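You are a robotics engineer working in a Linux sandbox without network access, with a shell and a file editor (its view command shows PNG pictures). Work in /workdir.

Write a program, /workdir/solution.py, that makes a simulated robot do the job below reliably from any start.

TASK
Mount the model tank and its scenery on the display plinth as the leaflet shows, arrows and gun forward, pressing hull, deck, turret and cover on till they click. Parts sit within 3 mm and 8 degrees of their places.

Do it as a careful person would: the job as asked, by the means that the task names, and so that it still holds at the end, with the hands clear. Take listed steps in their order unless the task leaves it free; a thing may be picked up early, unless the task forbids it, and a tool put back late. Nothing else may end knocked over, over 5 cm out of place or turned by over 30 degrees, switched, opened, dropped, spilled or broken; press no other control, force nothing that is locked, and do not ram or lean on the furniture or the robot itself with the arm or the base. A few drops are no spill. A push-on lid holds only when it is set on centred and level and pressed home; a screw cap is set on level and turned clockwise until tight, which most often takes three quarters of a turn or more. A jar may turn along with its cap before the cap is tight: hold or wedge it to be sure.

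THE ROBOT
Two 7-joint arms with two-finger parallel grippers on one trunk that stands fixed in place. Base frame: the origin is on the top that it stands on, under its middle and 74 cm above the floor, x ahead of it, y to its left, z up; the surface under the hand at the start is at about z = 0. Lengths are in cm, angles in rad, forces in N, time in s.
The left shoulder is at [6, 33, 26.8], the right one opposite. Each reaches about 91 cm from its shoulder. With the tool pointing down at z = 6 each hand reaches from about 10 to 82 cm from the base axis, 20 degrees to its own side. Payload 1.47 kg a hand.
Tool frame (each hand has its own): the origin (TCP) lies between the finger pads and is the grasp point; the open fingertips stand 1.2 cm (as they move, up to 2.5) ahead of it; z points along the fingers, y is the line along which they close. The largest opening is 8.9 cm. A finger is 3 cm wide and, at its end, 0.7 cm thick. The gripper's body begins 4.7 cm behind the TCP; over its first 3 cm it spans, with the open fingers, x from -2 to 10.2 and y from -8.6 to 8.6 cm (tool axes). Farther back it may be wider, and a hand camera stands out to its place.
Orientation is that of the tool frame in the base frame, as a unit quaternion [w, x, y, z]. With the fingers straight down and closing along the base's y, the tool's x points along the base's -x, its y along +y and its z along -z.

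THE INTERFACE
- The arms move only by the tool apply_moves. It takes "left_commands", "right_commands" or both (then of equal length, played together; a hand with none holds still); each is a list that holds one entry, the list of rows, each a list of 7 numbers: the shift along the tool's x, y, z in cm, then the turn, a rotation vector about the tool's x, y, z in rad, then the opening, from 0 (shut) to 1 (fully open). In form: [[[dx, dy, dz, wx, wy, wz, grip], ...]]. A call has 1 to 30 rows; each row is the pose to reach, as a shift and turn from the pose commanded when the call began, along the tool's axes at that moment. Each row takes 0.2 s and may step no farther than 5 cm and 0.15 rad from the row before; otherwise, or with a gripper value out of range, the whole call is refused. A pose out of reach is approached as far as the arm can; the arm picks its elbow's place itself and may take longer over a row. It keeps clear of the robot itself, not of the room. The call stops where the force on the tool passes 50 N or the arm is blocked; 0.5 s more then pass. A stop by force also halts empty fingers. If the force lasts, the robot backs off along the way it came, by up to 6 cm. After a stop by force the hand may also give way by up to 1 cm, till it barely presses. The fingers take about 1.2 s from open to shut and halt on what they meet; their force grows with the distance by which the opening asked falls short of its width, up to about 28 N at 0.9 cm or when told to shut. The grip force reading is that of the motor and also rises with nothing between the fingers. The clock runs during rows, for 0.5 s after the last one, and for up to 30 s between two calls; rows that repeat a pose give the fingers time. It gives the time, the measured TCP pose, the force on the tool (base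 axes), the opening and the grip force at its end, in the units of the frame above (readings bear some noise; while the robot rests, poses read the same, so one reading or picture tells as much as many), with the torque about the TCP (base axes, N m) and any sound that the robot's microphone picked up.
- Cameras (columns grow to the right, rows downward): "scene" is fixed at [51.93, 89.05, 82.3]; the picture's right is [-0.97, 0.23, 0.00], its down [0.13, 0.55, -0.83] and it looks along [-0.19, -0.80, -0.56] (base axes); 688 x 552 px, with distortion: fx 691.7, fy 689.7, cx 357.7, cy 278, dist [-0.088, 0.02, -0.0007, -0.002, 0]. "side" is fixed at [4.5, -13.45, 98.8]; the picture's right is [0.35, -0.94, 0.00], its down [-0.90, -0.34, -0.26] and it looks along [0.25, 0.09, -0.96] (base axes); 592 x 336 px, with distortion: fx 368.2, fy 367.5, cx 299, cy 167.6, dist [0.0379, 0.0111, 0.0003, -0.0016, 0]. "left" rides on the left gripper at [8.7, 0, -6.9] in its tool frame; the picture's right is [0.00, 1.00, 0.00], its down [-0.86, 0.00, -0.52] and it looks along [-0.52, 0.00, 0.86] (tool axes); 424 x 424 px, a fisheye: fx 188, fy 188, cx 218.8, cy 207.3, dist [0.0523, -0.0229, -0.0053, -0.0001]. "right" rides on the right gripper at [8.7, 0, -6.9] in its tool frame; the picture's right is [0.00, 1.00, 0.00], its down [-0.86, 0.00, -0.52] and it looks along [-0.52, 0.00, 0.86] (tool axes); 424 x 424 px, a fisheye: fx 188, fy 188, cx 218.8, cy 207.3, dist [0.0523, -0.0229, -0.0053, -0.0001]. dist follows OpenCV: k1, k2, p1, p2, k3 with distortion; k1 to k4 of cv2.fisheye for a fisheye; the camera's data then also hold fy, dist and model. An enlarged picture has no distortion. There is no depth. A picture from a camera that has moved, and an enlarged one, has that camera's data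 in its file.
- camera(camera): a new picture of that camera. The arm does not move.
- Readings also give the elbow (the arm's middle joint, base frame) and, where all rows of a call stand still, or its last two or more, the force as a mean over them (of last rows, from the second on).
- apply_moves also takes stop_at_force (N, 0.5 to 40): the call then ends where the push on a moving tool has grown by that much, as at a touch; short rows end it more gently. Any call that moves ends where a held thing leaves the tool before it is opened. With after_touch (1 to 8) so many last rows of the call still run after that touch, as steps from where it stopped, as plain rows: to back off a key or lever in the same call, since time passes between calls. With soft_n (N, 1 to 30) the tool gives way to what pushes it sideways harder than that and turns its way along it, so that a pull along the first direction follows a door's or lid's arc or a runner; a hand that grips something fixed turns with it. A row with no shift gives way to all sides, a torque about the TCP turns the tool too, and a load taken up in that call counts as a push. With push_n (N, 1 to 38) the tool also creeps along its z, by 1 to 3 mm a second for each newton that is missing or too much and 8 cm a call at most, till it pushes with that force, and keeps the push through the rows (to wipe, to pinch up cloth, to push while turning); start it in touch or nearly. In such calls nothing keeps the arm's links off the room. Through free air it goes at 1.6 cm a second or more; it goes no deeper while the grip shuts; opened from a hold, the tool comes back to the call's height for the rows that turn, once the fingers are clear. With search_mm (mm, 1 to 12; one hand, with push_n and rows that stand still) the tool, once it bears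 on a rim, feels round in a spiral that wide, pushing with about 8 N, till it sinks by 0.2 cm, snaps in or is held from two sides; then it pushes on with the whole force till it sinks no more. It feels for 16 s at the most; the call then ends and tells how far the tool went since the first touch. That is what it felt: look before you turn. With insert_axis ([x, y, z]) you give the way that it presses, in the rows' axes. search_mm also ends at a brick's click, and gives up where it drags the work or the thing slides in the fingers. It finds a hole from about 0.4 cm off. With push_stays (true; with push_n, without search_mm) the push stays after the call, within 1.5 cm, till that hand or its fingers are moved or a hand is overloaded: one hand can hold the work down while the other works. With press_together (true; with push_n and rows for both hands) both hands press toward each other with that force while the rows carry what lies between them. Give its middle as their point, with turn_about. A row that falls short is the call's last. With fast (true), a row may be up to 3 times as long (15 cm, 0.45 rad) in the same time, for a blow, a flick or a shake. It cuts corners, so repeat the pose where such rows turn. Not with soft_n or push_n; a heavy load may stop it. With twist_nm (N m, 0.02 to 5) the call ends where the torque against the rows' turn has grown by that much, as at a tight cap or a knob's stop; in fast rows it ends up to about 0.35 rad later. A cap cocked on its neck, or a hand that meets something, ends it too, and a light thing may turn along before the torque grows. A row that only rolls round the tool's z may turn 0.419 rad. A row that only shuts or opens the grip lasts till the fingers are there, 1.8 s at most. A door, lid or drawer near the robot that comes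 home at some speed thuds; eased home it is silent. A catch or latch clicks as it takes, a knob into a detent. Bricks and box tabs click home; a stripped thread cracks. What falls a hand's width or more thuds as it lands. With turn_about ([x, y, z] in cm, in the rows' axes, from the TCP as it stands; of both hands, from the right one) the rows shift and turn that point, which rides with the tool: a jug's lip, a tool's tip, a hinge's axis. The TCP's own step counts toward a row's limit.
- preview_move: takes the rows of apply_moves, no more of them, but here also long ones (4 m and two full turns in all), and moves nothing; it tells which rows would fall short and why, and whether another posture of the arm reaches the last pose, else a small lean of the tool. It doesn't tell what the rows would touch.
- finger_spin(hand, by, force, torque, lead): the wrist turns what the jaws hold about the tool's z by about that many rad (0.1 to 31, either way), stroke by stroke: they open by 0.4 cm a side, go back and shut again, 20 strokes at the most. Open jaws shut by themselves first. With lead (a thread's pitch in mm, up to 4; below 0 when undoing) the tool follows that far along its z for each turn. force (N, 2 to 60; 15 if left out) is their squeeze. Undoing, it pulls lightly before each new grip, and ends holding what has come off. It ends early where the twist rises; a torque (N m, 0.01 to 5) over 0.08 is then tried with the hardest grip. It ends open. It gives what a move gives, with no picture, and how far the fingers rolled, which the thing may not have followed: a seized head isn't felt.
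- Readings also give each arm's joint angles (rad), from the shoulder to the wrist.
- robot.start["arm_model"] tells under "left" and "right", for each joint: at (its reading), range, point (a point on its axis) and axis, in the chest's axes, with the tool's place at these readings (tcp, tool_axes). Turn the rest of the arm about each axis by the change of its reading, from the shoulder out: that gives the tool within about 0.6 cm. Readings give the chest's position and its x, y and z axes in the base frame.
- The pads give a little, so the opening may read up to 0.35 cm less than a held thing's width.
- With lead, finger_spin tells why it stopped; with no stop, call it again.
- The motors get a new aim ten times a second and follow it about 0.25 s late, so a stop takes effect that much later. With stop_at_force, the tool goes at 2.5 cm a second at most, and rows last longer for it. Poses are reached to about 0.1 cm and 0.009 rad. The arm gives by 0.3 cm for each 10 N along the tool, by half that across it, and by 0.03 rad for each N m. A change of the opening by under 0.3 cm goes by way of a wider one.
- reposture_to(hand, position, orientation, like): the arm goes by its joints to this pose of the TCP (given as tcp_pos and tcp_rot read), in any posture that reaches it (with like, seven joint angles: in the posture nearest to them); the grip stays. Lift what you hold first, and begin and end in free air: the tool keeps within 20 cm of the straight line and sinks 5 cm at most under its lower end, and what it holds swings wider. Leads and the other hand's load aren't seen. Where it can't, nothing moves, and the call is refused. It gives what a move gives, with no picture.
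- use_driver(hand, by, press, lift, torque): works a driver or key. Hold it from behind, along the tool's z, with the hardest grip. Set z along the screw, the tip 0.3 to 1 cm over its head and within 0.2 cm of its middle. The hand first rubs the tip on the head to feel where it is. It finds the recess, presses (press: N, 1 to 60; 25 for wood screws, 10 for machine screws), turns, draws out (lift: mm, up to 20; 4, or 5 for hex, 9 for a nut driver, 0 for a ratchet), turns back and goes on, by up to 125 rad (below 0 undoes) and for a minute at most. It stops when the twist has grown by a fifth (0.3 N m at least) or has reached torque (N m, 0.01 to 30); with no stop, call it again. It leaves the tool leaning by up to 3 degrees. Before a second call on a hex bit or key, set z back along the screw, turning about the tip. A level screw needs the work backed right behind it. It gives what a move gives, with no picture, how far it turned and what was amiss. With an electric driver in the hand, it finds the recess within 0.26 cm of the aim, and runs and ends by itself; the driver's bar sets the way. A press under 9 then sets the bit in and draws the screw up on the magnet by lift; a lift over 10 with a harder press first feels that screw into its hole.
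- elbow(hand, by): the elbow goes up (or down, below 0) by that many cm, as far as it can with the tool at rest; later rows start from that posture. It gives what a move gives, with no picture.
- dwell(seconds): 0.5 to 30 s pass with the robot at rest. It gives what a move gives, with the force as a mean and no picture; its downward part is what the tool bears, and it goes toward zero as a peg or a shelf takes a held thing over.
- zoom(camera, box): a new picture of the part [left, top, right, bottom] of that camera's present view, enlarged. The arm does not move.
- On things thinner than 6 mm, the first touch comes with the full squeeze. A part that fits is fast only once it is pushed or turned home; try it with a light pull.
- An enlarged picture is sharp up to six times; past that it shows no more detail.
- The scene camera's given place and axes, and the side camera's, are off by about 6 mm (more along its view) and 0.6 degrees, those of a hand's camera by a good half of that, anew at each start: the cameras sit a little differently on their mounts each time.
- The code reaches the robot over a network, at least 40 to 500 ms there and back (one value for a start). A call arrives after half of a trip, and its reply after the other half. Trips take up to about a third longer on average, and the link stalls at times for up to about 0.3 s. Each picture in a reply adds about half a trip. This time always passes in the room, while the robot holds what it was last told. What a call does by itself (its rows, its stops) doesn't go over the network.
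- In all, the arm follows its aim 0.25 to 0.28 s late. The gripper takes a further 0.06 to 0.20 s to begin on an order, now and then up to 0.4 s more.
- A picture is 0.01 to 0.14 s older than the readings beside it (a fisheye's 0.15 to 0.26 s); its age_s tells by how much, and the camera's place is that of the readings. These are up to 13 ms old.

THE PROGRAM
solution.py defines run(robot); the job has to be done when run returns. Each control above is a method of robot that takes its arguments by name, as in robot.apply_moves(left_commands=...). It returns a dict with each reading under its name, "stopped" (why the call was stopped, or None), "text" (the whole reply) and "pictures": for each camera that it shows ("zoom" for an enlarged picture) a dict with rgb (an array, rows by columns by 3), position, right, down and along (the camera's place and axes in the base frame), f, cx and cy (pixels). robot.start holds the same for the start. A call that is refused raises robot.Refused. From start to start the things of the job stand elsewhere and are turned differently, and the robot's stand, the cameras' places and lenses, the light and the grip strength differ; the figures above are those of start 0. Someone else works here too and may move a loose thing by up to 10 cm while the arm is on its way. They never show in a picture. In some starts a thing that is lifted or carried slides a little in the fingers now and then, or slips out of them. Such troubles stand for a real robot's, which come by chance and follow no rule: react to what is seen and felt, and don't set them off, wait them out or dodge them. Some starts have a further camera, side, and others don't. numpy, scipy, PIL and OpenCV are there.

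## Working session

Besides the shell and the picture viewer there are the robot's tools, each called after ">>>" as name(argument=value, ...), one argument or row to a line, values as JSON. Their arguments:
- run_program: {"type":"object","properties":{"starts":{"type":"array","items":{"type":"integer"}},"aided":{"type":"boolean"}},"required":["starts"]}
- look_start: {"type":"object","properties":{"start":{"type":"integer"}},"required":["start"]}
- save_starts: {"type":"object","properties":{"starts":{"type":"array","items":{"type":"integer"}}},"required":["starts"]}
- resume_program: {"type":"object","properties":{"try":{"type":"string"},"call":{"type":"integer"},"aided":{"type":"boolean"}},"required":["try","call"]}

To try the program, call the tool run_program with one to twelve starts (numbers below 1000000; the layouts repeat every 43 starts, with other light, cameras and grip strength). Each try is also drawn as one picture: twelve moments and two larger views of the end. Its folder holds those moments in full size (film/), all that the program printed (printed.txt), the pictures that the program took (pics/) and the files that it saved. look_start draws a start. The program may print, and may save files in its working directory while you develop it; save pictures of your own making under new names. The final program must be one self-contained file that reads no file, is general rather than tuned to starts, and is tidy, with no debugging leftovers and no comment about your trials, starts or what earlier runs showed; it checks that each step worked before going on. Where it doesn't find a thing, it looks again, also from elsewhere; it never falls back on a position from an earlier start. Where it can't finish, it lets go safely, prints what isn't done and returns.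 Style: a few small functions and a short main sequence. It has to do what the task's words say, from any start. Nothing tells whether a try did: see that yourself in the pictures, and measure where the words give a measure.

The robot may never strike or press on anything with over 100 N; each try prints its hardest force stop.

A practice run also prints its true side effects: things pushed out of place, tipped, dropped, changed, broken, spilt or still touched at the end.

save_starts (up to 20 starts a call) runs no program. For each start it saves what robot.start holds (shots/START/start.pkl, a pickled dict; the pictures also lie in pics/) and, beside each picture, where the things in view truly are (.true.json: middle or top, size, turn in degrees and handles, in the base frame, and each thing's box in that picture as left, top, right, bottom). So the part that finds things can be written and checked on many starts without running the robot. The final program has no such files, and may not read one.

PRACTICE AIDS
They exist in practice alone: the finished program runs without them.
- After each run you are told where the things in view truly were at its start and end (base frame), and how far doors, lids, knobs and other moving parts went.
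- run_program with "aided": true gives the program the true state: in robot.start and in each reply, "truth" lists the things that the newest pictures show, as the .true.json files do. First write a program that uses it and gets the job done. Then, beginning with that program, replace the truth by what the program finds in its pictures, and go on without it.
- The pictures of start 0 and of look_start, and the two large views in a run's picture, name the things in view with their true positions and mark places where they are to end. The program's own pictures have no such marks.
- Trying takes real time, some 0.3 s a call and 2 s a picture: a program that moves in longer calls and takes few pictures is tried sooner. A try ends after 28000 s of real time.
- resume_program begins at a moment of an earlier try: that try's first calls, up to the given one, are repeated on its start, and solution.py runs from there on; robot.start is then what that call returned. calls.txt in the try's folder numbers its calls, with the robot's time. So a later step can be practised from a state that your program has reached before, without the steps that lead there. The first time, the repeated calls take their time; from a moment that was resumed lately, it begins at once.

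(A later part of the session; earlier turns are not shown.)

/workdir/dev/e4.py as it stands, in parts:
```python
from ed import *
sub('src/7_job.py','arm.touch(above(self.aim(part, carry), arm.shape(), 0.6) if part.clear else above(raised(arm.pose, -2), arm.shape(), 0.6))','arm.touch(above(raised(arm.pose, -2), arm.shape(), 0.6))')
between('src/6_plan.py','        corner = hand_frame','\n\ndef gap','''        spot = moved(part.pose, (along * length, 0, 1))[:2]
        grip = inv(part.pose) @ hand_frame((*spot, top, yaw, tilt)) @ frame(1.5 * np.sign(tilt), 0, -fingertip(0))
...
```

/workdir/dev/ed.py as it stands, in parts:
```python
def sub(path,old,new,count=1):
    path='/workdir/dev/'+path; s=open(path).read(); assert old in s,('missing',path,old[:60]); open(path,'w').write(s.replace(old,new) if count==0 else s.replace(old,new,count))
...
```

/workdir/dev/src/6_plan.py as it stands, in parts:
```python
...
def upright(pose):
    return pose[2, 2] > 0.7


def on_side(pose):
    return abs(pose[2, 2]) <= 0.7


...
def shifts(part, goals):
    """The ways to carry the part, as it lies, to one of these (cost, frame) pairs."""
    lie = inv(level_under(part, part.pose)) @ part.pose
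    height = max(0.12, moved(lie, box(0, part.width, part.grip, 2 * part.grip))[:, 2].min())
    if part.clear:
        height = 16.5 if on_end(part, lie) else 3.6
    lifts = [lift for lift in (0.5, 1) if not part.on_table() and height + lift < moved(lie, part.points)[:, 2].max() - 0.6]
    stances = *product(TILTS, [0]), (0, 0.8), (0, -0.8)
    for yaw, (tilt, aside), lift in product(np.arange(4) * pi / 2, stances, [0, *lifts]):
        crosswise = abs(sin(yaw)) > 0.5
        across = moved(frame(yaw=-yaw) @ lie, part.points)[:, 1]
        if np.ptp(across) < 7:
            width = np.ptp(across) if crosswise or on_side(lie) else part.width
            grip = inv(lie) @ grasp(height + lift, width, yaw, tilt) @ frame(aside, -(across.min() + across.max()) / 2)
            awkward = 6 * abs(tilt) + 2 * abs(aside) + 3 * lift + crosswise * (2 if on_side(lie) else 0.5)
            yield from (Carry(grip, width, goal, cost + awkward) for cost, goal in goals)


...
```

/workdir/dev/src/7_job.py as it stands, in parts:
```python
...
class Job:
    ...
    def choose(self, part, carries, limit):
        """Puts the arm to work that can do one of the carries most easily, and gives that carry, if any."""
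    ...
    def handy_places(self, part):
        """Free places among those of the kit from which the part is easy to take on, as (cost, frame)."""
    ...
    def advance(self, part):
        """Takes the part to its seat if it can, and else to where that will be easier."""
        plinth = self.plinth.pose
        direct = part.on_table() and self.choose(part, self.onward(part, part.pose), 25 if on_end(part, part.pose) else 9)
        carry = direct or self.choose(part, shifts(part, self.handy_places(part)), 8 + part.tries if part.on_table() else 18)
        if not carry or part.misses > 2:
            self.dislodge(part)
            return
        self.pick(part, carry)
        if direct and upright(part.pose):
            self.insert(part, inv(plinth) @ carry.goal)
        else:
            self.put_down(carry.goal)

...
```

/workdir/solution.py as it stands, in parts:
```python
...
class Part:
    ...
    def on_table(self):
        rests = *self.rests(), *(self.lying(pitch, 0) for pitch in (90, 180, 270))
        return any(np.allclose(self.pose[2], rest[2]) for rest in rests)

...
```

```bash
cd /workdir; for r in 093 094; do cut -c1-200 runs/$r*/log.txt | grep -v "measure\|MOVED\|touch\|wiggle" | head -50; done
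```

```text
[0] ===== wall t 0
[10] RESUMED ['wall', 'name plate']
[16] inspect plinth [31. -9.] 0.95  ('err', [-0.02, -0.34, 0.0, 0.0])
[19] WARN in_seat wall 0.60 ('off', [0.02, 0.01, 0.0, 0.0], 'tilt', 0)
[21] DONE wall ('off', [0.02, 0.01, 0.0, 0.0], 'tilt', 0)
[21] ===== drums t 379.8
[27] inspect drums [30. -4.] 0.91  ([30.43, -4.28, 0.0, 120.0], 'lying', ([30.3, -4.0, 0.9], 121.0, 180, [0.0, 1.8]))
[27] choose 9 None
[40] calibrated right [-0.07  -0.231  0.114  0.    -0.001 -0.003] ('err', [0.0, -0.06, 0.0, -0.4])
[41] choose 10 ('right', [30.03, -3.59, 2.7, 2.09, 0.0], [28.38, 6.87, 2.7, 2.36, 0.0], np.float64(3.0))
[49] PRINT Setback: the fingers did not close on the drums. 
[58] inspect drums [30. -4.] 0.95  ([30.38, -4.11, 0.0, 120.0], 'lying', ([30.4, -4.0, 0.9], 121.0, 180, [0.0, 1.8]))
[62] choose 9 None
[63] choose 11 ('right', [29.98, -3.42, 2.7, -1.05, 0.0], [28.38, 6.87, 2.7, -0.79, 0.0], np.float64(3.1))
[71] PRINT Setback: the fingers did not close on the drums. 
[81] inspect drums [30. -4.] 0.95  ([30.38, -4.11, 0.0, 120.0], 'lying', ([30.4, -4.0, 0.9], 121.0, 180, [0.0, 1.8]))
[85] choose 9 None
[100] calibrated left [ 0.183 -0.027  0.245 -0.005 -0.001  0.006] ('err', [0.1, -0.09, 0.0, -0.41])
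[101] choose 12 ('left', [29.98, -3.42, 2.7, -1.05, 0.0], [28.38, 6.87, 2.7, -0.79, 0.0], np.float64(3.5))
[108] PRINT Setback: the fingers did not close on the drums. 
[117] inspect drums [30. -4.] 0.94  ([30.32, -4.12, 0.0, 120.0], 'lying', ([30.3, -4.0, 0.9], 121.0, 180, [0.0, 1.8]))
[121] choose 9 None
[122] choose 13 ('right', [30.32, -4.12, 2.96, 2.09, 0.21], [28.95, 6.3, 2.96, 2.36, 0.21], np.float64(3.7))
[123] choose 9 ('right', [37.02, -4.32, 2.15, 0.69, 0.0], [37.02, -4.32, 2.15, 0.69, 0.0], np.float64(0.0))
[133] WARN make_room True ([32.7, -11.8, 1.2], 40.0, 0, [0.0, 2.4]) ([30.3, -4.0, 0.9], 121.0, 180, [0.0, 1.8])
[140] inspect plinth [ 32. -12.] 0.95  ('err', [0.03, 0.04, 0.0, 0.0])
[146] inspect drums [30. -4.] 0.96  ([30.32, -4.14, 0.0, 120.0], 'lying', ([30.3, -4.0, 0.9], 121.0, 180, [0.0, 1.8]))
[147] preview right  row 8, 9, 10, 11, 12 (row 8: the arm would meet the robot's body; short by 10.8 c
[148] preview right  row 7, 8, 9, 10, 11, 12, 13, 14 (row 7: the arm would meet the robot's body; shor
[150] choose 9 ('left', [31.62, -3.39, 2.76, -2.62, 0.98], [28.72, -5.06, 2.46, -2.62, -0.47], np.float64(6.7))
[161] picked w 2.01 27.7 1.39
[162]    left [28.89 -4.97 10.36] F [-0.6, 0.1, -0.1] w 2.01 None  ['SHORT']
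[162] PRINT Setback: the left arm fell short. 
[163] SLID drums [  0.02   0.     0.02 -80.  ] hand tilt -0.43 z 10.5 tilt 100
[165] WARN untangled left
[166] SLID drums [-0.04 -0.04 -0.05 80.  ] hand tilt 0.98 z 24.0 tilt 180
[171] put_down [ 30.39  -4.05   1.72 120.97   0.   180.  ] ([30.3, -4.0, 0.9], 121.0, 180, [0.0, 1.8])
[180] inspect drums [30. -4.] 0.95  ([30.32, -4.12, 0.0, 120.0], 'lying', ([30.3, -4.0, 0.9], 121.0, 180, [0.0, 1.8]))
[183] WARN in_seat wall 0.60 ('off', [0.09, 0.09, 0.0, 0.0], 'tilt', 0)
[185] choose 9 ('right', [29.01, -4.87, 2.76, 0.52, 0.98], [31.91, -3.19, 2.46, 0.52, -0.47], np.float64(4.1))
[196] picked w 2.02 28.0 1.4
[197] SLID drums [ -0.01  -0.01   0.01 -83.  ] hand tilt -0.47 z 10.3 tilt 97
[201] put_down [ 31.18  -3.62   0.84 120.     0.   -96.92] ([30.2, -4.0, 0.7], 120.0, 106, [-0.4, 1.7])
[208] inspect drums [31. -4.] 0.95  ([30.1, -4.16, 0.0, -150.0], 'lying', ([30.2, -4.0, 0.7], 120.0, 106, [-0.4, 1.7]))
[208] choose 9 None
[209] choose 16 ('right', [30.1, -4.16, 2.62, 0.52, -0.0], [28.95, 6.3, 2.62, 0.79, -0.0], np.float64(0.3))
[220] picked w 1.96 27.6 1.34
[225] put_down [ 29.63   6.98   0.89 -45.     0.   106.  ] ([29.1, 6.5, 0.7], 135.0, 106, [-0.4, 1.7])
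[232] inspect drums [29.  7.] 0.95  ([28.97, 6.38, 0.0, -135.0], 'lying', ([29.1, 6.5, 0.7], 135.0, 106, [-0.4, 1.7]))
[233] choose 9 ('right', [27.56, 4.97, 2.56, 0.79, 1.12], [30.69, 8.1, 2.38, 0.79, -0.73], np.float64(0.1))
[0] ===== wall t 0
[11] RESUMED ['wall', 'name plate', 'drums']
[17] inspect plinth [ 32. -26.] 0.88  ('err', [0.04, -0.3, 0.0, -1.0])
[21] WARN in_seat name plate 0.45 ('off', [-0.03, 0.02, 0.0, 180.0], 'tilt', 0)
[23] DONE wall ('off', [-0.07, 0.03, 0.0, 180.0], 'tilt', 0)
[23] ===== tree t 939.8
[29] inspect tree [ 46. -39.] 0.81 LOW ([45.67, -39.34, 0.0, 175.0], 'lying', ([45.2, -39.2, 0.8], -94.0, 99, [-0.8, 2.5]))
[29] choose 9 None
[29] choose 10 None
[42] calibrated right [ 0.261  0.015 -0.566 -0.003  0.003 -0.001] ('err', [-0.08, 0.08, 0.0, -0.23])
[43] choose 40 ('right', [45.84, -39.98, 4.67, -0.79, 0.21], [39.84, -39.98, 4.67, -0.79, 0.21], np.float64(10.8))
[50] DRAGGED [ 40.65 -39.43   1.16] ([45.3, -39.3, 0.8], -93.0, 99, [-0.9, 2.5])
[58] inspect tree [ 47. -40.] 0.87  ([46.32, -39.45, 0.0, 170.0], 'lying', ([45.3, -39.3, 0.8], -93.0, 99, [-0.9, 2.5]))
[58] choose 9 None
[58] choose 11 None
[58] WARN make_room False ([32.5, -26.0, 1.2], -89.0, 0, [0.0, 2.4]) ([45.3, -39.3, 0.8], -93.0, 99, [-0.9, 2.5])
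[59] choose 40 ('right', [46.5, -38.68, 4.67, 0.79, 0.21], [40.5, -38.68, 4.67, 0.79, 0.21], np.float64(11.3))
[67] DRAGGED [ 41.3  -39.62   1.16] ([45.3, -39.3, 0.8], -93.0, 99, [-0.9, 2.5])
[74] inspect tree [ 47. -40.] 0.89  ([46.32, -39.45, 0.0, 170.0], 'lying', ([45.3, -39.3, 0.8], -93.0, 99, [-0.9, 2.5]))
[74] choose 9 None
[74] choose 12 None
[75] choose 40 ('right', [45.81, -40.32, 4.67, -1.57, 0.21], [39.81, -40.32, 4.67, -1.57, 0.21], np.float64(11.4))
[84] DRAGGED [ 41.29 -39.62   1.16] ([44.3, -39.3, 0.8], -93.0, 99, [-0.9, 2.5])
[92] inspect tree [ 46. -40.] 0.88  ([45.29, -39.46, 0.0, 170.0], 'lying', ([44.3, -39.3, 0.8], -93.0, 99, [-0.9, 2.5]))
[92] choose 9 None
[92] choose 13 None
[92] WARN make_room False ([32.5, -26.0, 1.2], -89.0, 0, [0.0, 2.4]) ([44.3, -39.3, 0.8], -93.0, 99, [-0.9, 2.5])
[93] choose 40 ('right', [44.79, -38.41, 4.67, 1.57, 0.21], [38.79, -38.41, 4.67, 1.57, 0.21], np.float64(11.4))
[101] DRAGGED [ 40.26 -39.63   1.16] ([42.7, -39.4, 0.8], -94.0, 99, [-0.9, 2.5])
[108] inspect tree [ 44. -40.] 0.94  ([43.82, -39.59, 0.0, 170.0], 'lying', ([42.7, -39.4, 0.8], -94.0, 99, [-0.9, 2.5]))
[108] choose 9 None
[109] choose 14 ('right', [43.82, -39.59, 2.62, -0.17, 0.0], [35.01, -38.23, 2.62, 1.57, 0.0], np.float64(13.8))
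[114] WARN guard [ 0.01 -0.07  0.28] 4 F [-0.1, 0.1, 0.7]
[114] PRINT Setback: the fingers met something on their way down to the tree. 
[123] inspect tree [ 44. -40.] 0.95  ([43.82, -39.58, 0.0, 170.0], 'lying', ([42.7, -39.4, 0.8], -94.0, 99, [-0.9, 2.5]))
[127] WARN in_seat name plate 0.49 ('off', [-0.03, 0.02, 0.0, 180.0], 'tilt', 0)
[128] choose 9 None
[128] choose 15 None
[128] WARN make_room False ([32.5, -26.0, 1.2], -89.0, 0, [0.0, 2.4]) ([42.7, -39.4, 0.8], -94.0, 99, [-0.9, 2.5])
[129] choose 40 ('right', [44.28, -39.49, 4.67, -0.0, 0.21], [38.28, -39.49, 4.67, -0.0, 0.21], np.float64(10.9))
[137] DRAGGED [ 38.79 -39.75   1.16] ([42.9, -39.5, 0.8], -93.0, 99, [-0.9, 2.5])
[144] inspect tree [ 44. -39.] 0.94  ([43.96, -39.58, 0.0, 170.0], 'lying', ([42.9, -39.5, 0.8], -93.0, 99, [-0.9, 2.5]))
[144] choose 9 None
[145] choose 16 ('right', [43.96, -39.58, 2.62, -0.17, 0.0], [35.01, -38.23, 2.62, 1.57, 0.0], np.float64(15.3))
[152] WARN guard [0.07 0.01 0.62] 3 F [-0.2, -0.7, 1.3]
[156] picked w 1.96 26.9 1.34
[161] put_down [ 35.01 -37.24   1.16  -0.     0.    99.  ] ([35.2, -39.2, 0.8], 14.0, 99, [-0.9, 2.5])
[168] inspect tree [ 35. -38.] 0.90  ([35.21, -38.33, 0.0, -80.0], 'lying', ([35.2, -39.2, 0.8], 14.0, 99, [-0.9, 2.5]))
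[169] choose 9 ('right', [35.59, -40.5, 2.56, 1.75, 1.12], [34.88, -36.47, 2.93, 1.75, -0.61], np.float64(2.8))
[180] picked w 1.81 27.5 1.19
```

```bash
cd /workdir/dev; cat > e1.py <<'E'
from ed import *
sub('src/6_plan.py','''width = np.ptp(across) if crosswise or on_side(lie) else part.width''','''width = part.width if upright(lie) and not crosswise else np.ptp(across)''')
sub('src/7_job.py','''        carry = direct or self.choose(part, shifts(part, self.handy_places(part)), 8 + part.tries if part.on_table() else 18)
''','''        limit = 8 + part.tries if part.on_table() else 18
        carry = direct or self.choose(part, shifts(part, self.handy_places(part)), limit)
''')
E
python3 e1.py; ./build.sh; cp -r src src_095; md5sum ../solution.py; awk 'length>128' ../solution.py | wc -l; python3 -m pyflakes ../solution.py 2>&1 | head
```

```text
1353 sol.py
70114cd6eb03d4d493737ede3ed27a4c  ../solution.py
1
python3.13: No module named pyflakes
```

>>> run_program(
  starts=[1084,1085,1086,1087,1088,1089,1090,1091,1092,1093,1094,1095],
)

```text
start 1084: the program ran to its end; ended at 733 s after 354 calls; force stops 0; side effects: none; picture: runs/095_start1084/film.png
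truly, at the start (base frame, cm): display plinth middle [17.6, -6.8, 1.2], turned -2.0 degrees; miniature brick wall middle [35.1, 1.1, 1.2], turned 36.0 degrees; name plate middle [23.3, -16.9, 1.0], turned -103.0 degrees; miniature fir tree middle [27.2, 3.1, 2.1], turned 71.0 degrees; miniature oil drums middle [29.7, -13.8, 0.9], turned -156.0 degrees; tracked lower hull middle [28.5, -27.2, 0.9], turned -77.0 degrees; model deck middle [45.6, -7.4, 0.5], turned 166.0 degrees; model turret middle [44.7, -26.4, 0.7], turned 84.0 degrees; clear display cover middle [28.9, 12.4, 2.9], turned 167.0 degrees; display case leaflet middle [64.2, -8.3, 13.3], turned -92.0 degrees; toy tank carton middle [67.0, 29.1, 15.0], turned -92.0 degrees; toy tank carton middle [67.0, 29.5, 5.0], turned -89.0 degrees
truly, at the end (base frame, cm): display plinth middle [18.2, -6.9, 1.2], turned -2.0 degrees; miniature brick wall middle [11.1, -5.0, 2.5], turned -2.0 degrees; name plate middle [11.3, -8.5, 2.3], turned 178.0 degrees; miniature fir tree middle [26.4, -5.9, 3.4], turned 85.0 degrees; miniature oil drums middle [26.2, -8.5, 2.2], turned 178.0 degrees; tracked lower hull middle [19.1, -7.0, 2.7], turned -2.0 degrees; model deck middle [19.0, -7.0, 3.8], turned -2.0 degrees; model turret middle [16.0, -6.8, 4.6], turned -2.0 degrees; clear display cover middle [18.2, -6.9, 3.9], turned 178.0 degrees; toy tank carton middle [67.0, 29.1, 15.0], turned -92.0 degrees; commander figure middle [45.0, 46.0, 1.7], turned -90.0 degrees
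Setback: the name plate slipped out of the fingers.
All parts are mounted.

start 1085: the program ran to its end; ended at 590 s after 287 calls; force stops 0; side effects: none; picture: runs/095_start1085/film.png
truly, at the start (base frame, cm): display plinth middle [29.1, 2.0, 1.2], turned 171.0 degrees; miniature brick wall middle [31.3, -10.8, 1.2], turned -102.0 degrees; name plate middle [29.5, -19.5, 1.0], turned 154.0 degrees; miniature fir tree middle [27.2, -25.7, 2.1], turned -160.0 degrees; miniature oil drums middle [42.6, -9.3, 0.9], turned -54.0 degrees; tracked lower hull middle [56.2, -33.1, 0.9], turned -7.0 degrees; model deck middle [39.9, -19.1, 0.5], turned -25.0 degrees; model turret middle [43.9, -34.0, 0.7], turned 109.0 degrees; clear display cover middle [39.8, 18.6, 2.9], turned 151.0 degrees; display case leaflet middle [63.0, -5.1, 13.3], turned -89.0 degrees; toy tank carton middle [67.0, 29.1, 15.0], turned -92.0 degrees; toy tank carton middle [67.0, 29.5, 5.0], turned -89.0 degrees; commander figure middle [45.0, 46.0, 1.7], turned -90.0 degrees; turret roof middle [36.6, 45.1, 0.8], turned -84.0 degrees
truly, at the end (base frame, cm): display plinth middle [29.7, 1.9, 1.2], turned 171.0 degrees; miniature brick wall middle [36.6, -0.9, 2.5], turned 171.0 degrees; name plate middle [36.8, 2.6, 2.3], turned 171.0 degrees; miniature fir tree middle [21.5, 1.9, 3.4], turned -112.0 degrees; miniature oil drums middle [22.0, 4.4, 2.2], turned -9.0 degrees; tracked lower hull middle [28.9, 2.0, 2.7], turned 171.0 degrees; model deck middle [28.9, 2.0, 3.8], turned 171.0 degrees; model turret middle [32.0, 1.5, 4.6], turned 170.0 degrees; clear display cover middle [29.7, 1.9, 3.9], turned 171.0 degrees; toy tank carton middle [67.0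, 29.1, 15.0], turned -92.0 degrees; commander figure middle [45.0, 46.0, 1.7], turned -90.0 degrees
All parts are mounted.

start 1086: the program ran to its end; ended at 820 s after 364 calls; force stops 0; side effects: none; picture: runs/095_start1086/film.png
truly, at the start (base frame, cm): display plinth middle [21.3, -3.7, 1.2], turned 149.0 degrees; miniature brick wall middle [35.3, -36.5, 1.2], turned 142.0 degrees; name plate middle [27.7, 8.4, 1.0], turned 42.0 degrees; miniature fir tree middle [36.4, 6.2, 2.1], turned 152.0 degrees; miniature oil drums middle [36.5, -10.7, 0.9], turned 45.0 degrees; tracked lower hull middle [26.9, -26.3, 0.9], turned 175.0 degrees; model deck middle [45.7, -14.7, 0.5], turned -126.0 degrees; model turret middle [47.4, -32.0, 0.7], turned 108.0 degrees; clear display cover middle [36.6, 17.5, 2.9], turned -166.0 degrees; display case leaflet middle [62.8, -7.1, 13.3], turned -90.0 degrees; toy tank carton middle [67.0, 29.1, 15.0], turned -92.0 degrees; turret roof middle [36.6, 45.1, 0.8], turned -84.0 degrees; toy tank carton middle [67.0, 29.5, 5.0], turned -89.0 degrees; commander figure middle [45.0, 46.0, 1.7], turned -90.0 degrees; toy turret middle [27.0, 45.1, 1.0], turned -95.0 degrees
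truly, at the end (base frame, cm): display plinth middle [21.4, -3.6, 1.2], turned 149.0 degrees; miniature brick wall middle [26.7, -8.7, 2.5], turned 149.0 degrees; name plate middle [28.2, -5.6, 2.3], turned -31.0 degrees; miniature fir tree middle [13.8, -0.5, 3.4], turned 156.0 degrees; miniature oil drums middle [15.3, 1.7, 2.2], turned -31.0 degrees; tracked lower hull middle [20.7, -3.1, 2.7], turned 149.0 degrees; model deck middle [20.8, -3.2, 3.8], turned 149.0 degrees; model turret middle [23.4, -4.7, 4.6], turned 149.0 degrees; clear display cover middle [21.4, -3.6, 3.9], turned 149.0 degrees; toy tank carton middle [67.0, 29.1, 15.0], turned -92.0 degrees; commander figure middle [45.0, 46.0, 1.7], turned -90.0 degrees
Setback: the turret slipped out of the fingers.
Setback: the cover did not show at the expected place.
Setback: the cover slipped out of the fingers.
All parts are mounted.

start 1087: the program ran to its end; ended at 733 s after 345 calls; force stops 0; side effects: none; picture: runs/095_start1087/film.png
truly, at the start (base frame, cm): display plinth middle [32.5, -25.9, 1.2], turned -89.0 degrees; miniature brick wall middle [48.8, -28.1, 1.2], turned -174.0 degrees; name plate middle [39.3, -43.4, 1.0], turned -60.0 degrees; miniature fir tree middle [21.1, -18.3, 2.1], turned 36.0 degrees; miniature oil drums middle [24.0, 2.6, 0.9], turned 52.0 degrees; tracked lower hull middle [16.7, -46.6, 0.9], turned 23.0 degrees; model deck middle [43.3, -35.0, 0.5], turned 158.0 degrees; model turret middle [29.6, -42.3, 0.7], turned 163.0 degrees; clear display cover middle [35.1, -8.5, 2.9], turned 3.0 degrees; toy tank carton middle [67.0, 9.1, 15.0], turned -92.0 degrees; display case leaflet middle [63.6, -30.5, 13.3], turned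 -92.0 degrees; toy tank carton middle [67.0, 9.5, 5.0], turned -89.0 degrees; commander figure middle [45.0, 26.0, 1.7], turned -90.0 degrees; turret roof middle [36.5, 25.1, 0.8], turned -84.0 degrees; toy turret middle [27.0, 25.1, 1.0], turned -95.0 degrees
truly, at the end (base frame, cm): display plinth middle [32.5, -25.9, 1.2], turned -89.0 degrees; miniature brick wall middle [34.1, -18.6, 2.5], turned -89.0 degrees; name plate middle [30.7, -19.0, 2.3], turned 91.0 degrees; miniature fir tree middle [34.0, -34.0, 3.4], turned 8.0 degrees; miniature oil drums middle [31.4, -33.9, 2.2], turned -89.0 degrees; tracked lower hull middle [32.6, -26.7, 2.7], turned -89.0 degrees; model deck middle [32.6, -26.7, 3.8], turned -89.0 degrees; model turret middle [32.5, -23.6, 4.6], turned -89.0 degrees; clear display cover middle [32.5, -25.9, 3.9], turned 91.0 degrees; toy tank leaflet middle [63.9, 45.5, 13.3], turned -90.0 degrees
Setback: the drums slipped out of the fingers.
Setback: the left arm fell short.
All parts are mounted.

start 1088: the program ran to its end; ended at 691 s after 325 calls; force stops 0; side effects: none; picture: runs/095_start1088/film.png
truly, at the start (base frame, cm): display plinth middle [18.8, 2.3, 1.2], turned 165.0 degrees; miniature brick wall middle [42.8, -32.5, 1.2], turned -100.0 degrees; name plate middle [43.2, -3.8, 1.0], turned -153.0 degrees; miniature fir tree middle [25.7, -7.1, 2.1], turned 33.0 degrees; miniature oil drums middle [27.7, 17.6, 0.9], turned 142.0 degrees; tracked lower hull middle [6.1, -23.7, 0.9], turned -16.0 degrees; model deck middle [27.3, -24.2, 0.5], turned -89.0 degrees; model turret middle [30.1, -13.6, 0.7], turned -19.0 degrees; clear display cover middle [38.2, 12.8, 2.9], turned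 -89.0 degrees; toy tank carton middle [62.0, 29.1, 15.0], turned -92.0 degrees; toy tank carton middle [62.0, 29.5, 5.0], turned -89.0 degrees; display case leaflet middle [58.6, -6.3, 13.3], turned -88.0 degrees; commander figure middle [40.0, 46.0, 1.7], turned -90.0 degrees; turret roof middle [31.6, 45.1, 0.8], turned -84.0 degrees; toy turret middle [22.0, 45.1, 1.0], turned -95.0 degrees
truly, at the end (base frame, cm): display plinth middle [19.1, 2.2, 1.2], turned 164.0 degrees; miniature brick wall middle [25.5, -1.4, 2.5], turned 164.0 degrees; name plate middle [26.2, 2.0, 2.3], turned -16.0 degrees; miniature fir tree middle [11.0, 3.1, 3.4], turned 35.0 degrees; miniature oil drums middle [11.7, 5.6, 2.2], turned 164.0 degrees; tracked lower hull middle [18.3, 2.4, 2.7], turned 164.0 degrees; model deck middle [18.3, 2.4, 3.8], turned 164.0 degrees; model turret middle [21.3, 1.6, 4.6], turned 165.0 degrees; clear display cover middle [19.1, 2.2, 3.9], turned 164.0 degrees; toy tank carton middle [62.0, 29.1, 15.0], turned -92.0 degrees; toy tank leaflet middle [58.9, 65.5, 13.3], turned -90.0 degrees; commander figure middle [40.0, 46.0, 1.7], turned -90.0 degrees
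All parts are mounted.

start 1089: the program ran to its end; ended at 578 s after 264 calls; force stops 0; side effects: none; picture: runs/095_start1089/film.png
truly, at the start (base frame, cm): display plinth middle [21.5, -11.1, 1.2], turned 174.0 degrees; miniature brick wall middle [36.4, -25.2, 1.2], turned -112.0 degrees; name plate middle [49.5, -35.2, 1.0], turned -178.0 degrees; miniature fir tree middle [50.3, -12.2, 2.1], turned 179.0 degrees; miniature oil drums middle [47.9, -30.6, 0.9], turned 151.0 degrees; tracked lower hull middle [24.1, -24.4, 0.9], turned -12.0 degrees; model deck middle [52.9, -44.1, 0.5], turned -173.0 degrees; model turret middle [35.1, -35.2, 0.7], turned 76.0 degrees; clear display cover middle [27.3, 10.2, 2.9], turned 119.0 degrees; display case leaflet middle [64.7, -14.8, 13.3], turned -90.0 degrees; toy tank carton middle [67.0, 19.1, 15.0], turned -92.0 degrees
truly, at the end (base frame, cm): display plinth middle [22.0, -11.4, 1.2], turned 173.0 degrees; miniature brick wall middle [29.0, -13.9, 2.5], turned 173.0 degrees; name plate middle [29.1, -10.4, 2.3], turned 173.0 degrees; miniature fir tree middle [13.8, -11.7, 3.4], turned 105.0 degrees; miniature oil drums middle [14.2, -9.1, 2.2], turned -7.0 degrees; tracked lower hull middle [21.2, -11.3, 2.7], turned 173.0 degrees; model deck middle [21.2, -11.3, 3.8], turned 173.0 degrees; model turret middle [24.3, -11.6, 4.6], turned 173.0 degrees; clear display cover middle [22.0, -11.4, 3.9], turned -7.0 degrees; toy tank leaflet middle [63.9, 55.5, 13.3], turned -90.0 degrees
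All parts are mounted.

start 1090: the program ran to its end; ended at 759 s after 403 calls; force stops 0; side effects: none; picture: runs/095_start1090/film.png
truly, at the start (base frame, cm): display plinth middle [27.2, -30.2, 1.2], turned -136.0 degrees; miniature brick wall middle [54.3, -64.5, 1.2], turned -58.0 degrees; name plate middle [24.5, -42.6, 1.0], turned 156.0 degrees; miniature fir tree middle [45.7, -41.6, 2.1], turned 162.0 degrees; miniature oil drums middle [39.9, -44.5, 0.9], turned -159.0 degrees; tracked lower hull middle [11.5, -46.6, 0.9], turned 29.0 degrees; model deck middle [38.6, -59.6, 0.5], turned -166.0 degrees; model turret middle [9.5, -63.5, 0.7], turned 9.0 degrees; clear display cover middle [34.0, -11.6, 2.9], turned -163.0 degrees; toy tank carton middle [67.0, -0.9, 15.0], turned -92.0 degrees; toy tank carton middle [67.0, -0.5, 5.0], turned -89.0 degrees; commander figure middle [45.0, 16.0, 1.7], turned -90.0 degrees; turret roof middle [36.5, 15.1, 0.8], turned -84.0 degrees; toy turret middle [27.0, 15.1, 1.0], turned -95.0 degrees; display case leaflet middle [62.5, -36.9, 13.3], turned -89.0 degrees
truly, at the end (base frame, cm): display plinth middle [27.5, -30.1, 1.2], turned -136.0 degrees; miniature brick wall middle [33.8, -26.3, 2.5], turned 44.0 degrees; name plate middle [31.1, -24.0, 2.3], turned -136.0 degrees; miniature fir tree middle [22.5, -36.7, 3.4], turned -138.0 degrees; miniature oil drums middle [20.9, -34.8, 2.2], turned 44.0 degrees; tracked lower hull middle [9.5, -38.7, 0.9], turned 18.0 degrees; model deck middle [38.6, -59.6, 0.5], turned -166.0 degrees; model turret middle [9.5, -63.5, 0.7], turned 9.0 degrees; clear display cover middle [34.0, -11.6, 2.9], turned -163.0 degrees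; toy tank leaflet middle [63.9, 35.5, 13.3], turned -90.0 degrees
Setback: the hull did not show at the expected place.
Setback: no arm can take the hull from where it lies.
Setback: no arm can take the hull from where it lies.
Setback: no arm can take the hull from where it lies.
Setback: no arm can take the hull from where it lies.
Setback: no arm can take the hull from where it lies.
Setback: no arm can take the hull from where it lies.
Setback: no arm can take the hull from where it lies.
Setback: no arm can take the hull from where it lies.
Setback: no arm can take the hull from where it lies.
Setback: no arm can take the hull from where it lies.
Setback: no arm can take the hull from where it lies.
Setback: no arm can take the hull from where it lies.
Setback: no arm can take the hull from where it lies.
Not mounted: hull, deck, turret, cover.

start 1091: the program ran to its end; ended at 799 s after 362 calls; force stops 0; side effects: none; picture: runs/095_start1091/film.png
truly, at the start (base frame, cm): display plinth middle [17.9, -11.0, 1.2], turned 171.0 degrees; miniature brick wall middle [34.7, -11.0, 1.2], turned -150.0 degrees; name plate middle [42.1, -10.7, 1.0], turned -64.0 degrees; miniature fir tree middle [31.7, -16.4, 2.1], turned 48.0 degrees; miniature oil drums middle [33.6, -21.8, 0.9], turned 113.0 degrees; tracked lower hull middle [22.3, -23.5, 0.9], turned -58.0 degrees; model deck middle [34.8, -29.5, 0.5], turned 170.0 degrees; model turret middle [45.6, -30.2, 0.7], turned -71.0 degrees; clear display cover middle [26.6, 10.5, 2.9], turned 52.0 degrees; display case leaflet middle [62.5, -7.0, 13.3], turned -91.0 degrees; toy tank carton middle [67.0, 29.1, 15.0], turned -92.0 degrees; toy tank carton middle [67.0, 29.5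, 5.0], turned -89.0 degrees
truly, at the end (base frame, cm): display plinth middle [18.2, -11.0, 1.2], turned 170.0 degrees; miniature brick wall middle [24.9, -13.9, 2.5], turned 170.0 degrees; name plate middle [25.2, -10.5, 2.3], turned 170.0 degrees; miniature fir tree middle [9.9, -10.9, 3.4], turned 132.0 degrees; miniature oil drums middle [10.5, -8.3, 2.2], turned 170.0 degrees; tracked lower hull middle [17.3, -10.9, 2.7], turned 170.0 degrees; model deck middle [17.4, -10.9, 3.8], turned 170.0 degrees; model turret middle [20.4, -11.4, 4.6], turned 170.0 degrees; clear display cover middle [18.2, -11.0, 3.9], turned -10.0 degrees; toy tank carton middle [67.0, 29.1, 15.0], turned -92.0 degrees; commander figure middle [45.0, 46.0, 1.7], turned -90.0 degrees
Setback: the deck slipped out of the fingers.
Setback: the turret slipped out of the fingers.
All parts are mounted.

start 1092: the program ran to its end; ended at 626 s after 264 calls; force stops 0; side effects: none; picture: runs/095_start1092/film.png
truly, at the start (base frame, cm): display plinth middle [30.7, -21.1, 1.2], turned -179.0 degrees; miniature brick wall middle [38.4, -37.8, 1.2], turned 155.0 degrees; name plate middle [38.5, -44.6, 1.0], turned -63.0 degrees; miniature fir tree middle [31.2, -29.0, 2.1], turned 117.0 degrees; miniature oil drums middle [48.8, -24.3, 0.9], turned -75.0 degrees; tracked lower hull middle [28.6, -50.3, 0.9], turned -67.0 degrees; model deck middle [48.2, -51.9, 0.5], turned 37.0 degrees; model turret middle [15.1, -46.9, 0.7], turned 44.0 degrees; clear display cover middle [31.2, -1.2, 2.9], turned -15.0 degrees; toy tank carton middle [67.0, 9.1, 15.0], turned -92.0 degrees; toy tank carton middle [67.0, 9.5, 5.0], turned -89.0 degrees; display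 case leaflet middle [64.7, -26.8, 13.3], turned -90.0 degrees; commander figure middle [45.0, 26.0, 1.7], turned -90.0 degrees; turret roof middle [36.5, 25.1, 0.8], turned -84.0 degrees; toy turret middle [27.0, 25.1, 1.0], turned -95.0 degrees
truly, at the end (base frame, cm): display plinth middle [31.1, -20.9, 1.2], turned 180.0 degrees; miniature brick wall middle [38.2, -22.6, 2.5], turned 180.0 degrees; name plate middle [37.9, -19.1, 2.3], turned 0.0 degrees; miniature fir tree middle [23.0, -22.2, 3.4], turned 169.0 degrees; miniature oil drums middle [23.1, -19.5, 2.2], turned 180.0 degrees; tracked lower hull middle [30.2, -20.9, 2.7], turned -180.0 degrees; model deck middle [30.3, -20.9, 3.8], turned 180.0 degrees; model turret middle [33.3, -20.9, 4.6], turned 180.0 degrees; clear display cover middle [31.1, -20.9, 3.9], turned 0.0 degrees; toy tank leaflet middle [63.9, 45.5, 13.3], turned -90.0 degrees
All parts are mounted.

start 1093: the program ran to its end; ended at 624 s after 305 calls; force stops 0; side effects: none; picture: runs/095_start1093/film.png
truly, at the start (base frame, cm): display plinth middle [29.2, -6.4, 1.2], turned 167.0 degrees; miniature brick wall middle [42.7, -17.7, 1.2], turned 88.0 degrees; name plate middle [41.7, -27.7, 1.0], turned -136.0 degrees; miniature fir tree middle [45.8, -1.7, 2.1], turned -38.0 degrees; miniature oil drums middle [41.2, -40.5, 0.9], turned -6.0 degrees; tracked lower hull middle [20.5, -30.1, 0.9], turned -14.0 degrees; model deck middle [22.9, -20.7, 0.5], turned 146.0 degrees; model turret middle [35.1, -36.0, 0.7], turned -101.0 degrees; clear display cover middle [28.0, 9.9, 2.9], turned -35.0 degrees; display case leaflet middle [63.7, -14.0, 13.3], turned -91.0 degrees; toy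 tank carton middle [67.0, 24.1, 15.0], turned -92.0 degrees
truly, at the end (base frame, cm): display plinth middle [29.6, -6.2, 1.2], turned 167.0 degrees; miniature brick wall middle [36.2, -9.5, 2.5], turned -13.0 degrees; name plate middle [36.7, -6.1, 2.3], turned 167.0 degrees; miniature fir tree middle [21.4, -5.6, 3.4], turned -126.0 degrees; miniature oil drums middle [22.1, -3.1, 2.2], turned -13.0 degrees; tracked lower hull middle [28.8, -6.0, 2.7], turned 166.0 degrees; model deck middle [28.8, -6.0, 3.8], turned 167.0 degrees; model turret middle [31.7, -6.7, 4.6], turned 166.0 degrees; clear display cover middle [29.6, -6.2, 3.9], turned 167.0 degrees; toy tank leaflet middle [63.9, 60.5, 13.3], turned -90.0 degrees
All parts are mounted.

start 1094: the program ran to its end; ended at 681 s after 318 calls; force stops 0; side effects: none; picture: runs/095_start1094/film.png
truly, at the start (base frame, cm): display plinth middle [27.6, -37.1, 1.2], turned 6.0 degrees; miniature brick wall middle [49.4, -64.9, 1.2], turned -64.0 degrees; name plate middle [42.8, -21.0, 1.0], turned -51.0 degrees; miniature fir tree middle [48.8, -39.9, 2.1], turned -156.0 degrees; miniature oil drums middle [44.2, -63.3, 0.9], turned 57.0 degrees; tracked lower hull middle [24.1, -49.2, 0.9], turned -33.0 degrees; model deck middle [17.1, -62.8, 0.5], turned -6.0 degrees; model turret middle [34.2, -71.2, 0.7], turned -32.0 degrees; clear display cover middle [19.1, -17.5, 2.9], turned -135.0 degrees; toy tank carton middle [67.0, -10.9, 15.0], turned -92.0 degrees; commander figure middle [45.0, 6.0, 1.7], turned -90.0 degrees; toy tank carton middle [67.0, -10.5, 5.0], turned -89.0 degrees; turret roof middle [36.5, 5.1, 0.8], turned -84.0 degrees; toy turret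 middle [27.0, 5.1, 1.0], turned -95.0 degrees; display case leaflet middle [63.5, -49.8, 13.3], turned -94.0 degrees; toy tank leaflet middle [63.9, 25.5, 13.3], turned -90.0 degrees
truly, at the end (base frame, cm): display plinth middle [27.9, -37.1, 1.2], turned 5.0 degrees; miniature brick wall middle [20.6, -36.1, 2.5], turned -175.0 degrees; name plate middle [21.2, -39.5, 2.3], turned -175.0 degrees; miniature fir tree middle [35.9, -35.1, 3.4], turned -116.0 degrees; miniature oil drums middle [36.0, -37.7, 2.2], turned -175.0 degrees; tracked lower hull middle [28.7, -37.1, 2.7], turned 5.0 degrees; model deck middle [28.7, -37.1, 3.8], turned 5.0 degrees; model turret middle [25.7, -37.3, 4.6], turned 5.0 degrees; clear display cover middle [27.9, -37.1, 3.9], turned -175.0 degrees
Setback: the drums slipped out of the fingers.
All parts are mounted.

start 1095: the program ran to its end; ended at 529 s after 266 calls; force stops 0; side effects: none; picture: runs/095_start1095/film.png
truly, at the start (base frame, cm): display plinth middle [24.4, -7.6, 1.2], turned -92.0 degrees; miniature brick wall middle [42.6, -20.4, 1.2], turned 130.0 degrees; name plate middle [37.8, -21.2, 1.0], turned 60.0 degrees; miniature fir tree middle [27.3, -30.2, 2.1], turned -105.0 degrees; miniature oil drums middle [49.2, -20.9, 0.9], turned -122.0 degrees; tracked lower hull middle [16.0, -21.0, 0.9], turned -101.0 degrees; model deck middle [39.2, -8.1, 0.5], turned 117.0 degrees; model turret middle [52.9, -33.8, 0.7], turned 168.0 degrees; clear display cover middle [39.8, 8.9, 2.9], turned 124.0 degrees; display case leaflet middle [62.3, -6.9, 13.3], turned -89.0 degrees; toy tank carton middle [67.0, 29.1, 15.0], turned -92.0 degrees
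truly, at the end (base frame, cm): display plinth middle [24.8, -7.7, 1.2], turned -91.0 degrees; miniature brick wall middle [26.5, -0.5, 2.5], turned -91.0 degrees; name plate middle [23.1, -0.8, 2.3], turned 89.0 degrees; miniature fir tree middle [25.9, -15.8, 3.4], turned -103.0 degrees; miniature oil drums middle [23.4, -15.7, 2.2], turned 89.0 degrees; tracked lower hull middle [24.7, -8.5, 2.7], turned -91.0 degrees; model deck middle [24.7, -8.5, 3.8], turned -91.0 degrees; model turret middle [24.8, -5.5, 4.6], turned -90.0 degrees; clear display cover middle [24.8, -7.7, 3.9], turned 89.0 degrees; toy tank carton middle [67.0, 29.1, 15.0], turned -92.0 degrees; commander figure middle [45.0, 46.0, 1.7], turned -90.0 degrees
All parts are mounted.
```

View /workdir/runs/095_start1090/film.png

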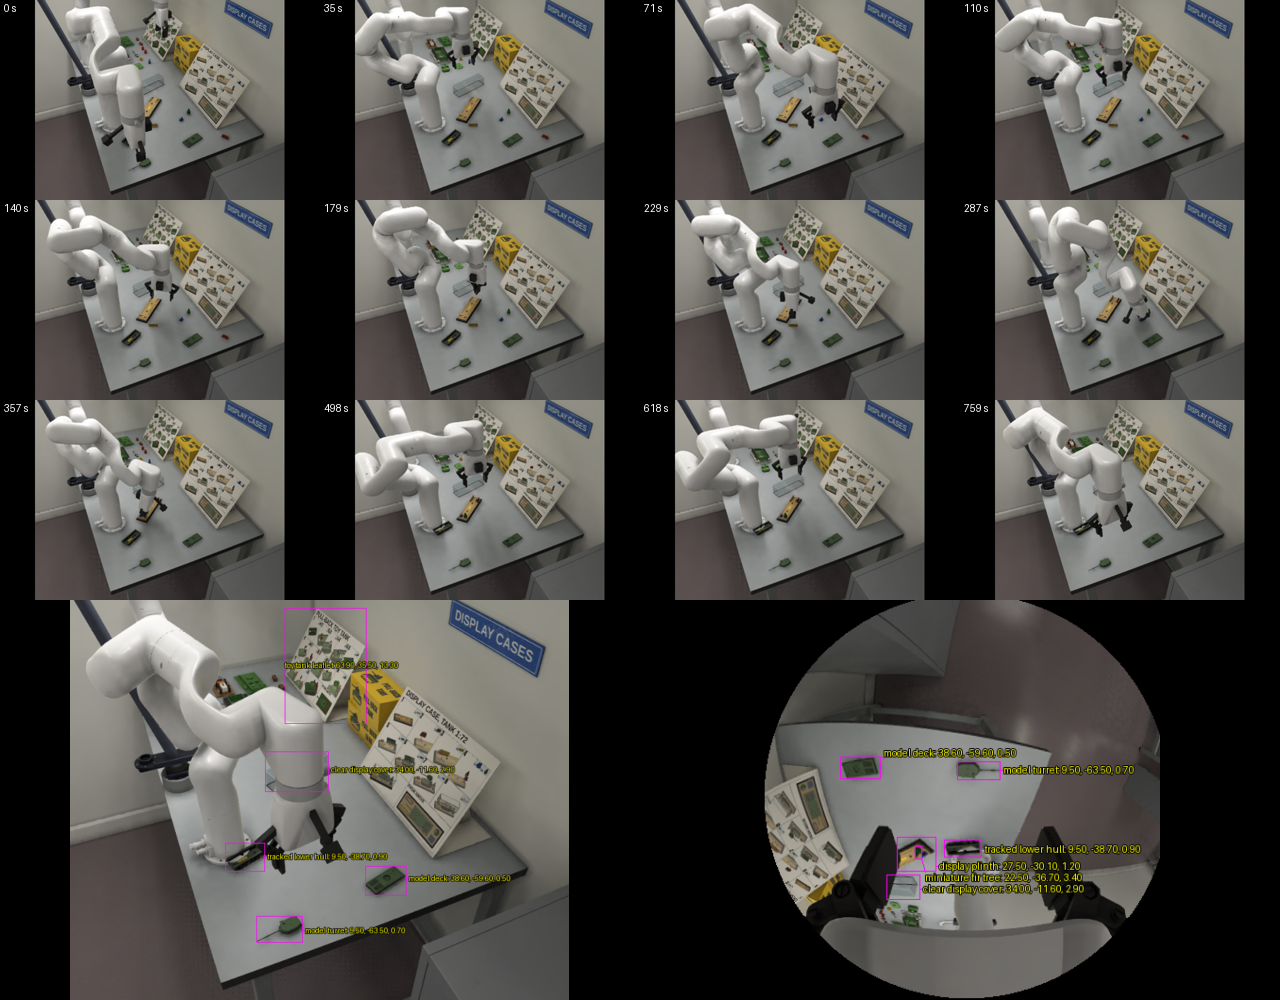

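```bash
cd /workdir/runs/095_start1090; ls . film; ls pics | tail -50 | tr '\n' ' '; sed -n '165,235p' calls.txt | cut -c1-150
```

```text
.:
calls.txt
film
film.png
pics
printed.txt
solution.py

film:
00_0s.png
01_35s.png
02_71s.png
03_110s.png
04_140s.png
05_179s.png
06_229s.png
07_287s.png
08_357s.png
09_498s.png
10_618s.png
11_759s.png
399_zoom.json 399_zoom.png 405_right.json 405_right.png 407_zoom.json 407_zoom.png 409_zoom.json 409_zoom.png 411_zoom.json 411_zoom.png 412_zoom.json 412_zoom.png 413_zoom.json 413_zoom.png 414_zoom.json 414_zoom.png 415_zoom.json 415_zoom.png 420_right.json 420_right.png 422_zoom.json 422_zoom.png 424_zoom.json 424_zoom.png 426_zoom.json 426_zoom.png 427_zoom.json 427_zoom.png 429_zoom.json 429_zoom.png 430_zoom.json 430_zoom.png 431_zoom.json 431_zoom.png 436_right.json 436_right.png 438_zoom.json 438_zoom.png 440_zoom.json 440_zoom.png 442_zoom.json 442_zoom.png 443_zoom.json 443_zoom.png 444_zoom.json 444_zoom.png 445_zoom.json 445_zoom.png 446_zoom.json 446_zoom.png 165 350.8 s zoom
166 352.1 s apply_moves
167 355.5 s apply_moves
168 356.7 s apply_moves
169 361.9 s apply_moves
170 363.7 s apply_moves
171 365.5 s apply_moves
172 370.1 s apply_moves
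173 371.2 s apply_moves
174 377.8 s apply_moves
175 379.1 s apply_moves
176 380.2 s apply_moves
177 382.0 s apply_moves
178 383.6 s apply_moves
179 390.2 s apply_moves
180 391.0 s apply_moves
181 391.1 s zoom
182 391.4 s zoom
183 391.6 s zoom
184 391.8 s zoom
185 392.0 s zoom
186 393.5 s apply_moves
187 393.6 s preview_move
188 400.2 s apply_moves
189 402.6 s apply_moves
190 409.2 s apply_moves
191 409.2 s zoom
192 410.6 s apply_moves
193 414.2 s apply_moves
194 414.3 s zoom
195 415.4 s apply_moves
196 417.2 s apply_moves
197 418.4 s apply_moves
198 425.0 s apply_moves
199 428.2 s apply_moves
200 428.2 s camera
201 432.0 s apply_moves
202 432.0 s zoom
203 435.7 s apply_moves
204 435.8 s zoom
205 440.7 s apply_moves
206 440.8 s zoom
207 441.1 s zoom
208 441.3 s zoom
209 441.5 s zoom
210 441.6 s zoom
211 446.0 s apply_moves
212 446.1 s preview_move
213 446.1 s preview_move
214 446.2 s preview_move
215 447.4 s apply_moves
216 450.4 s reposture_to
217 450.5 s preview_move
218 451.6 s apply_moves
219 452.8 s apply_moves
220 454.8 s apply_moves
221 456.0 s apply_moves
222 456.8 s reposture_to
223 461.8 s apply_moves
224 461.9 s camera
225 465.5 s apply_moves
226 465.6 s zoom
227 468.2 s apply_moves
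228 468.3 s zoom
229 473.3 s apply_moves
230 473.4 s zoom
231 473.6 s zoom
232 473.8 s zoom
233 474.0 s zoom
234 474.3 s zoom
235 477.8 s apply_moves
```

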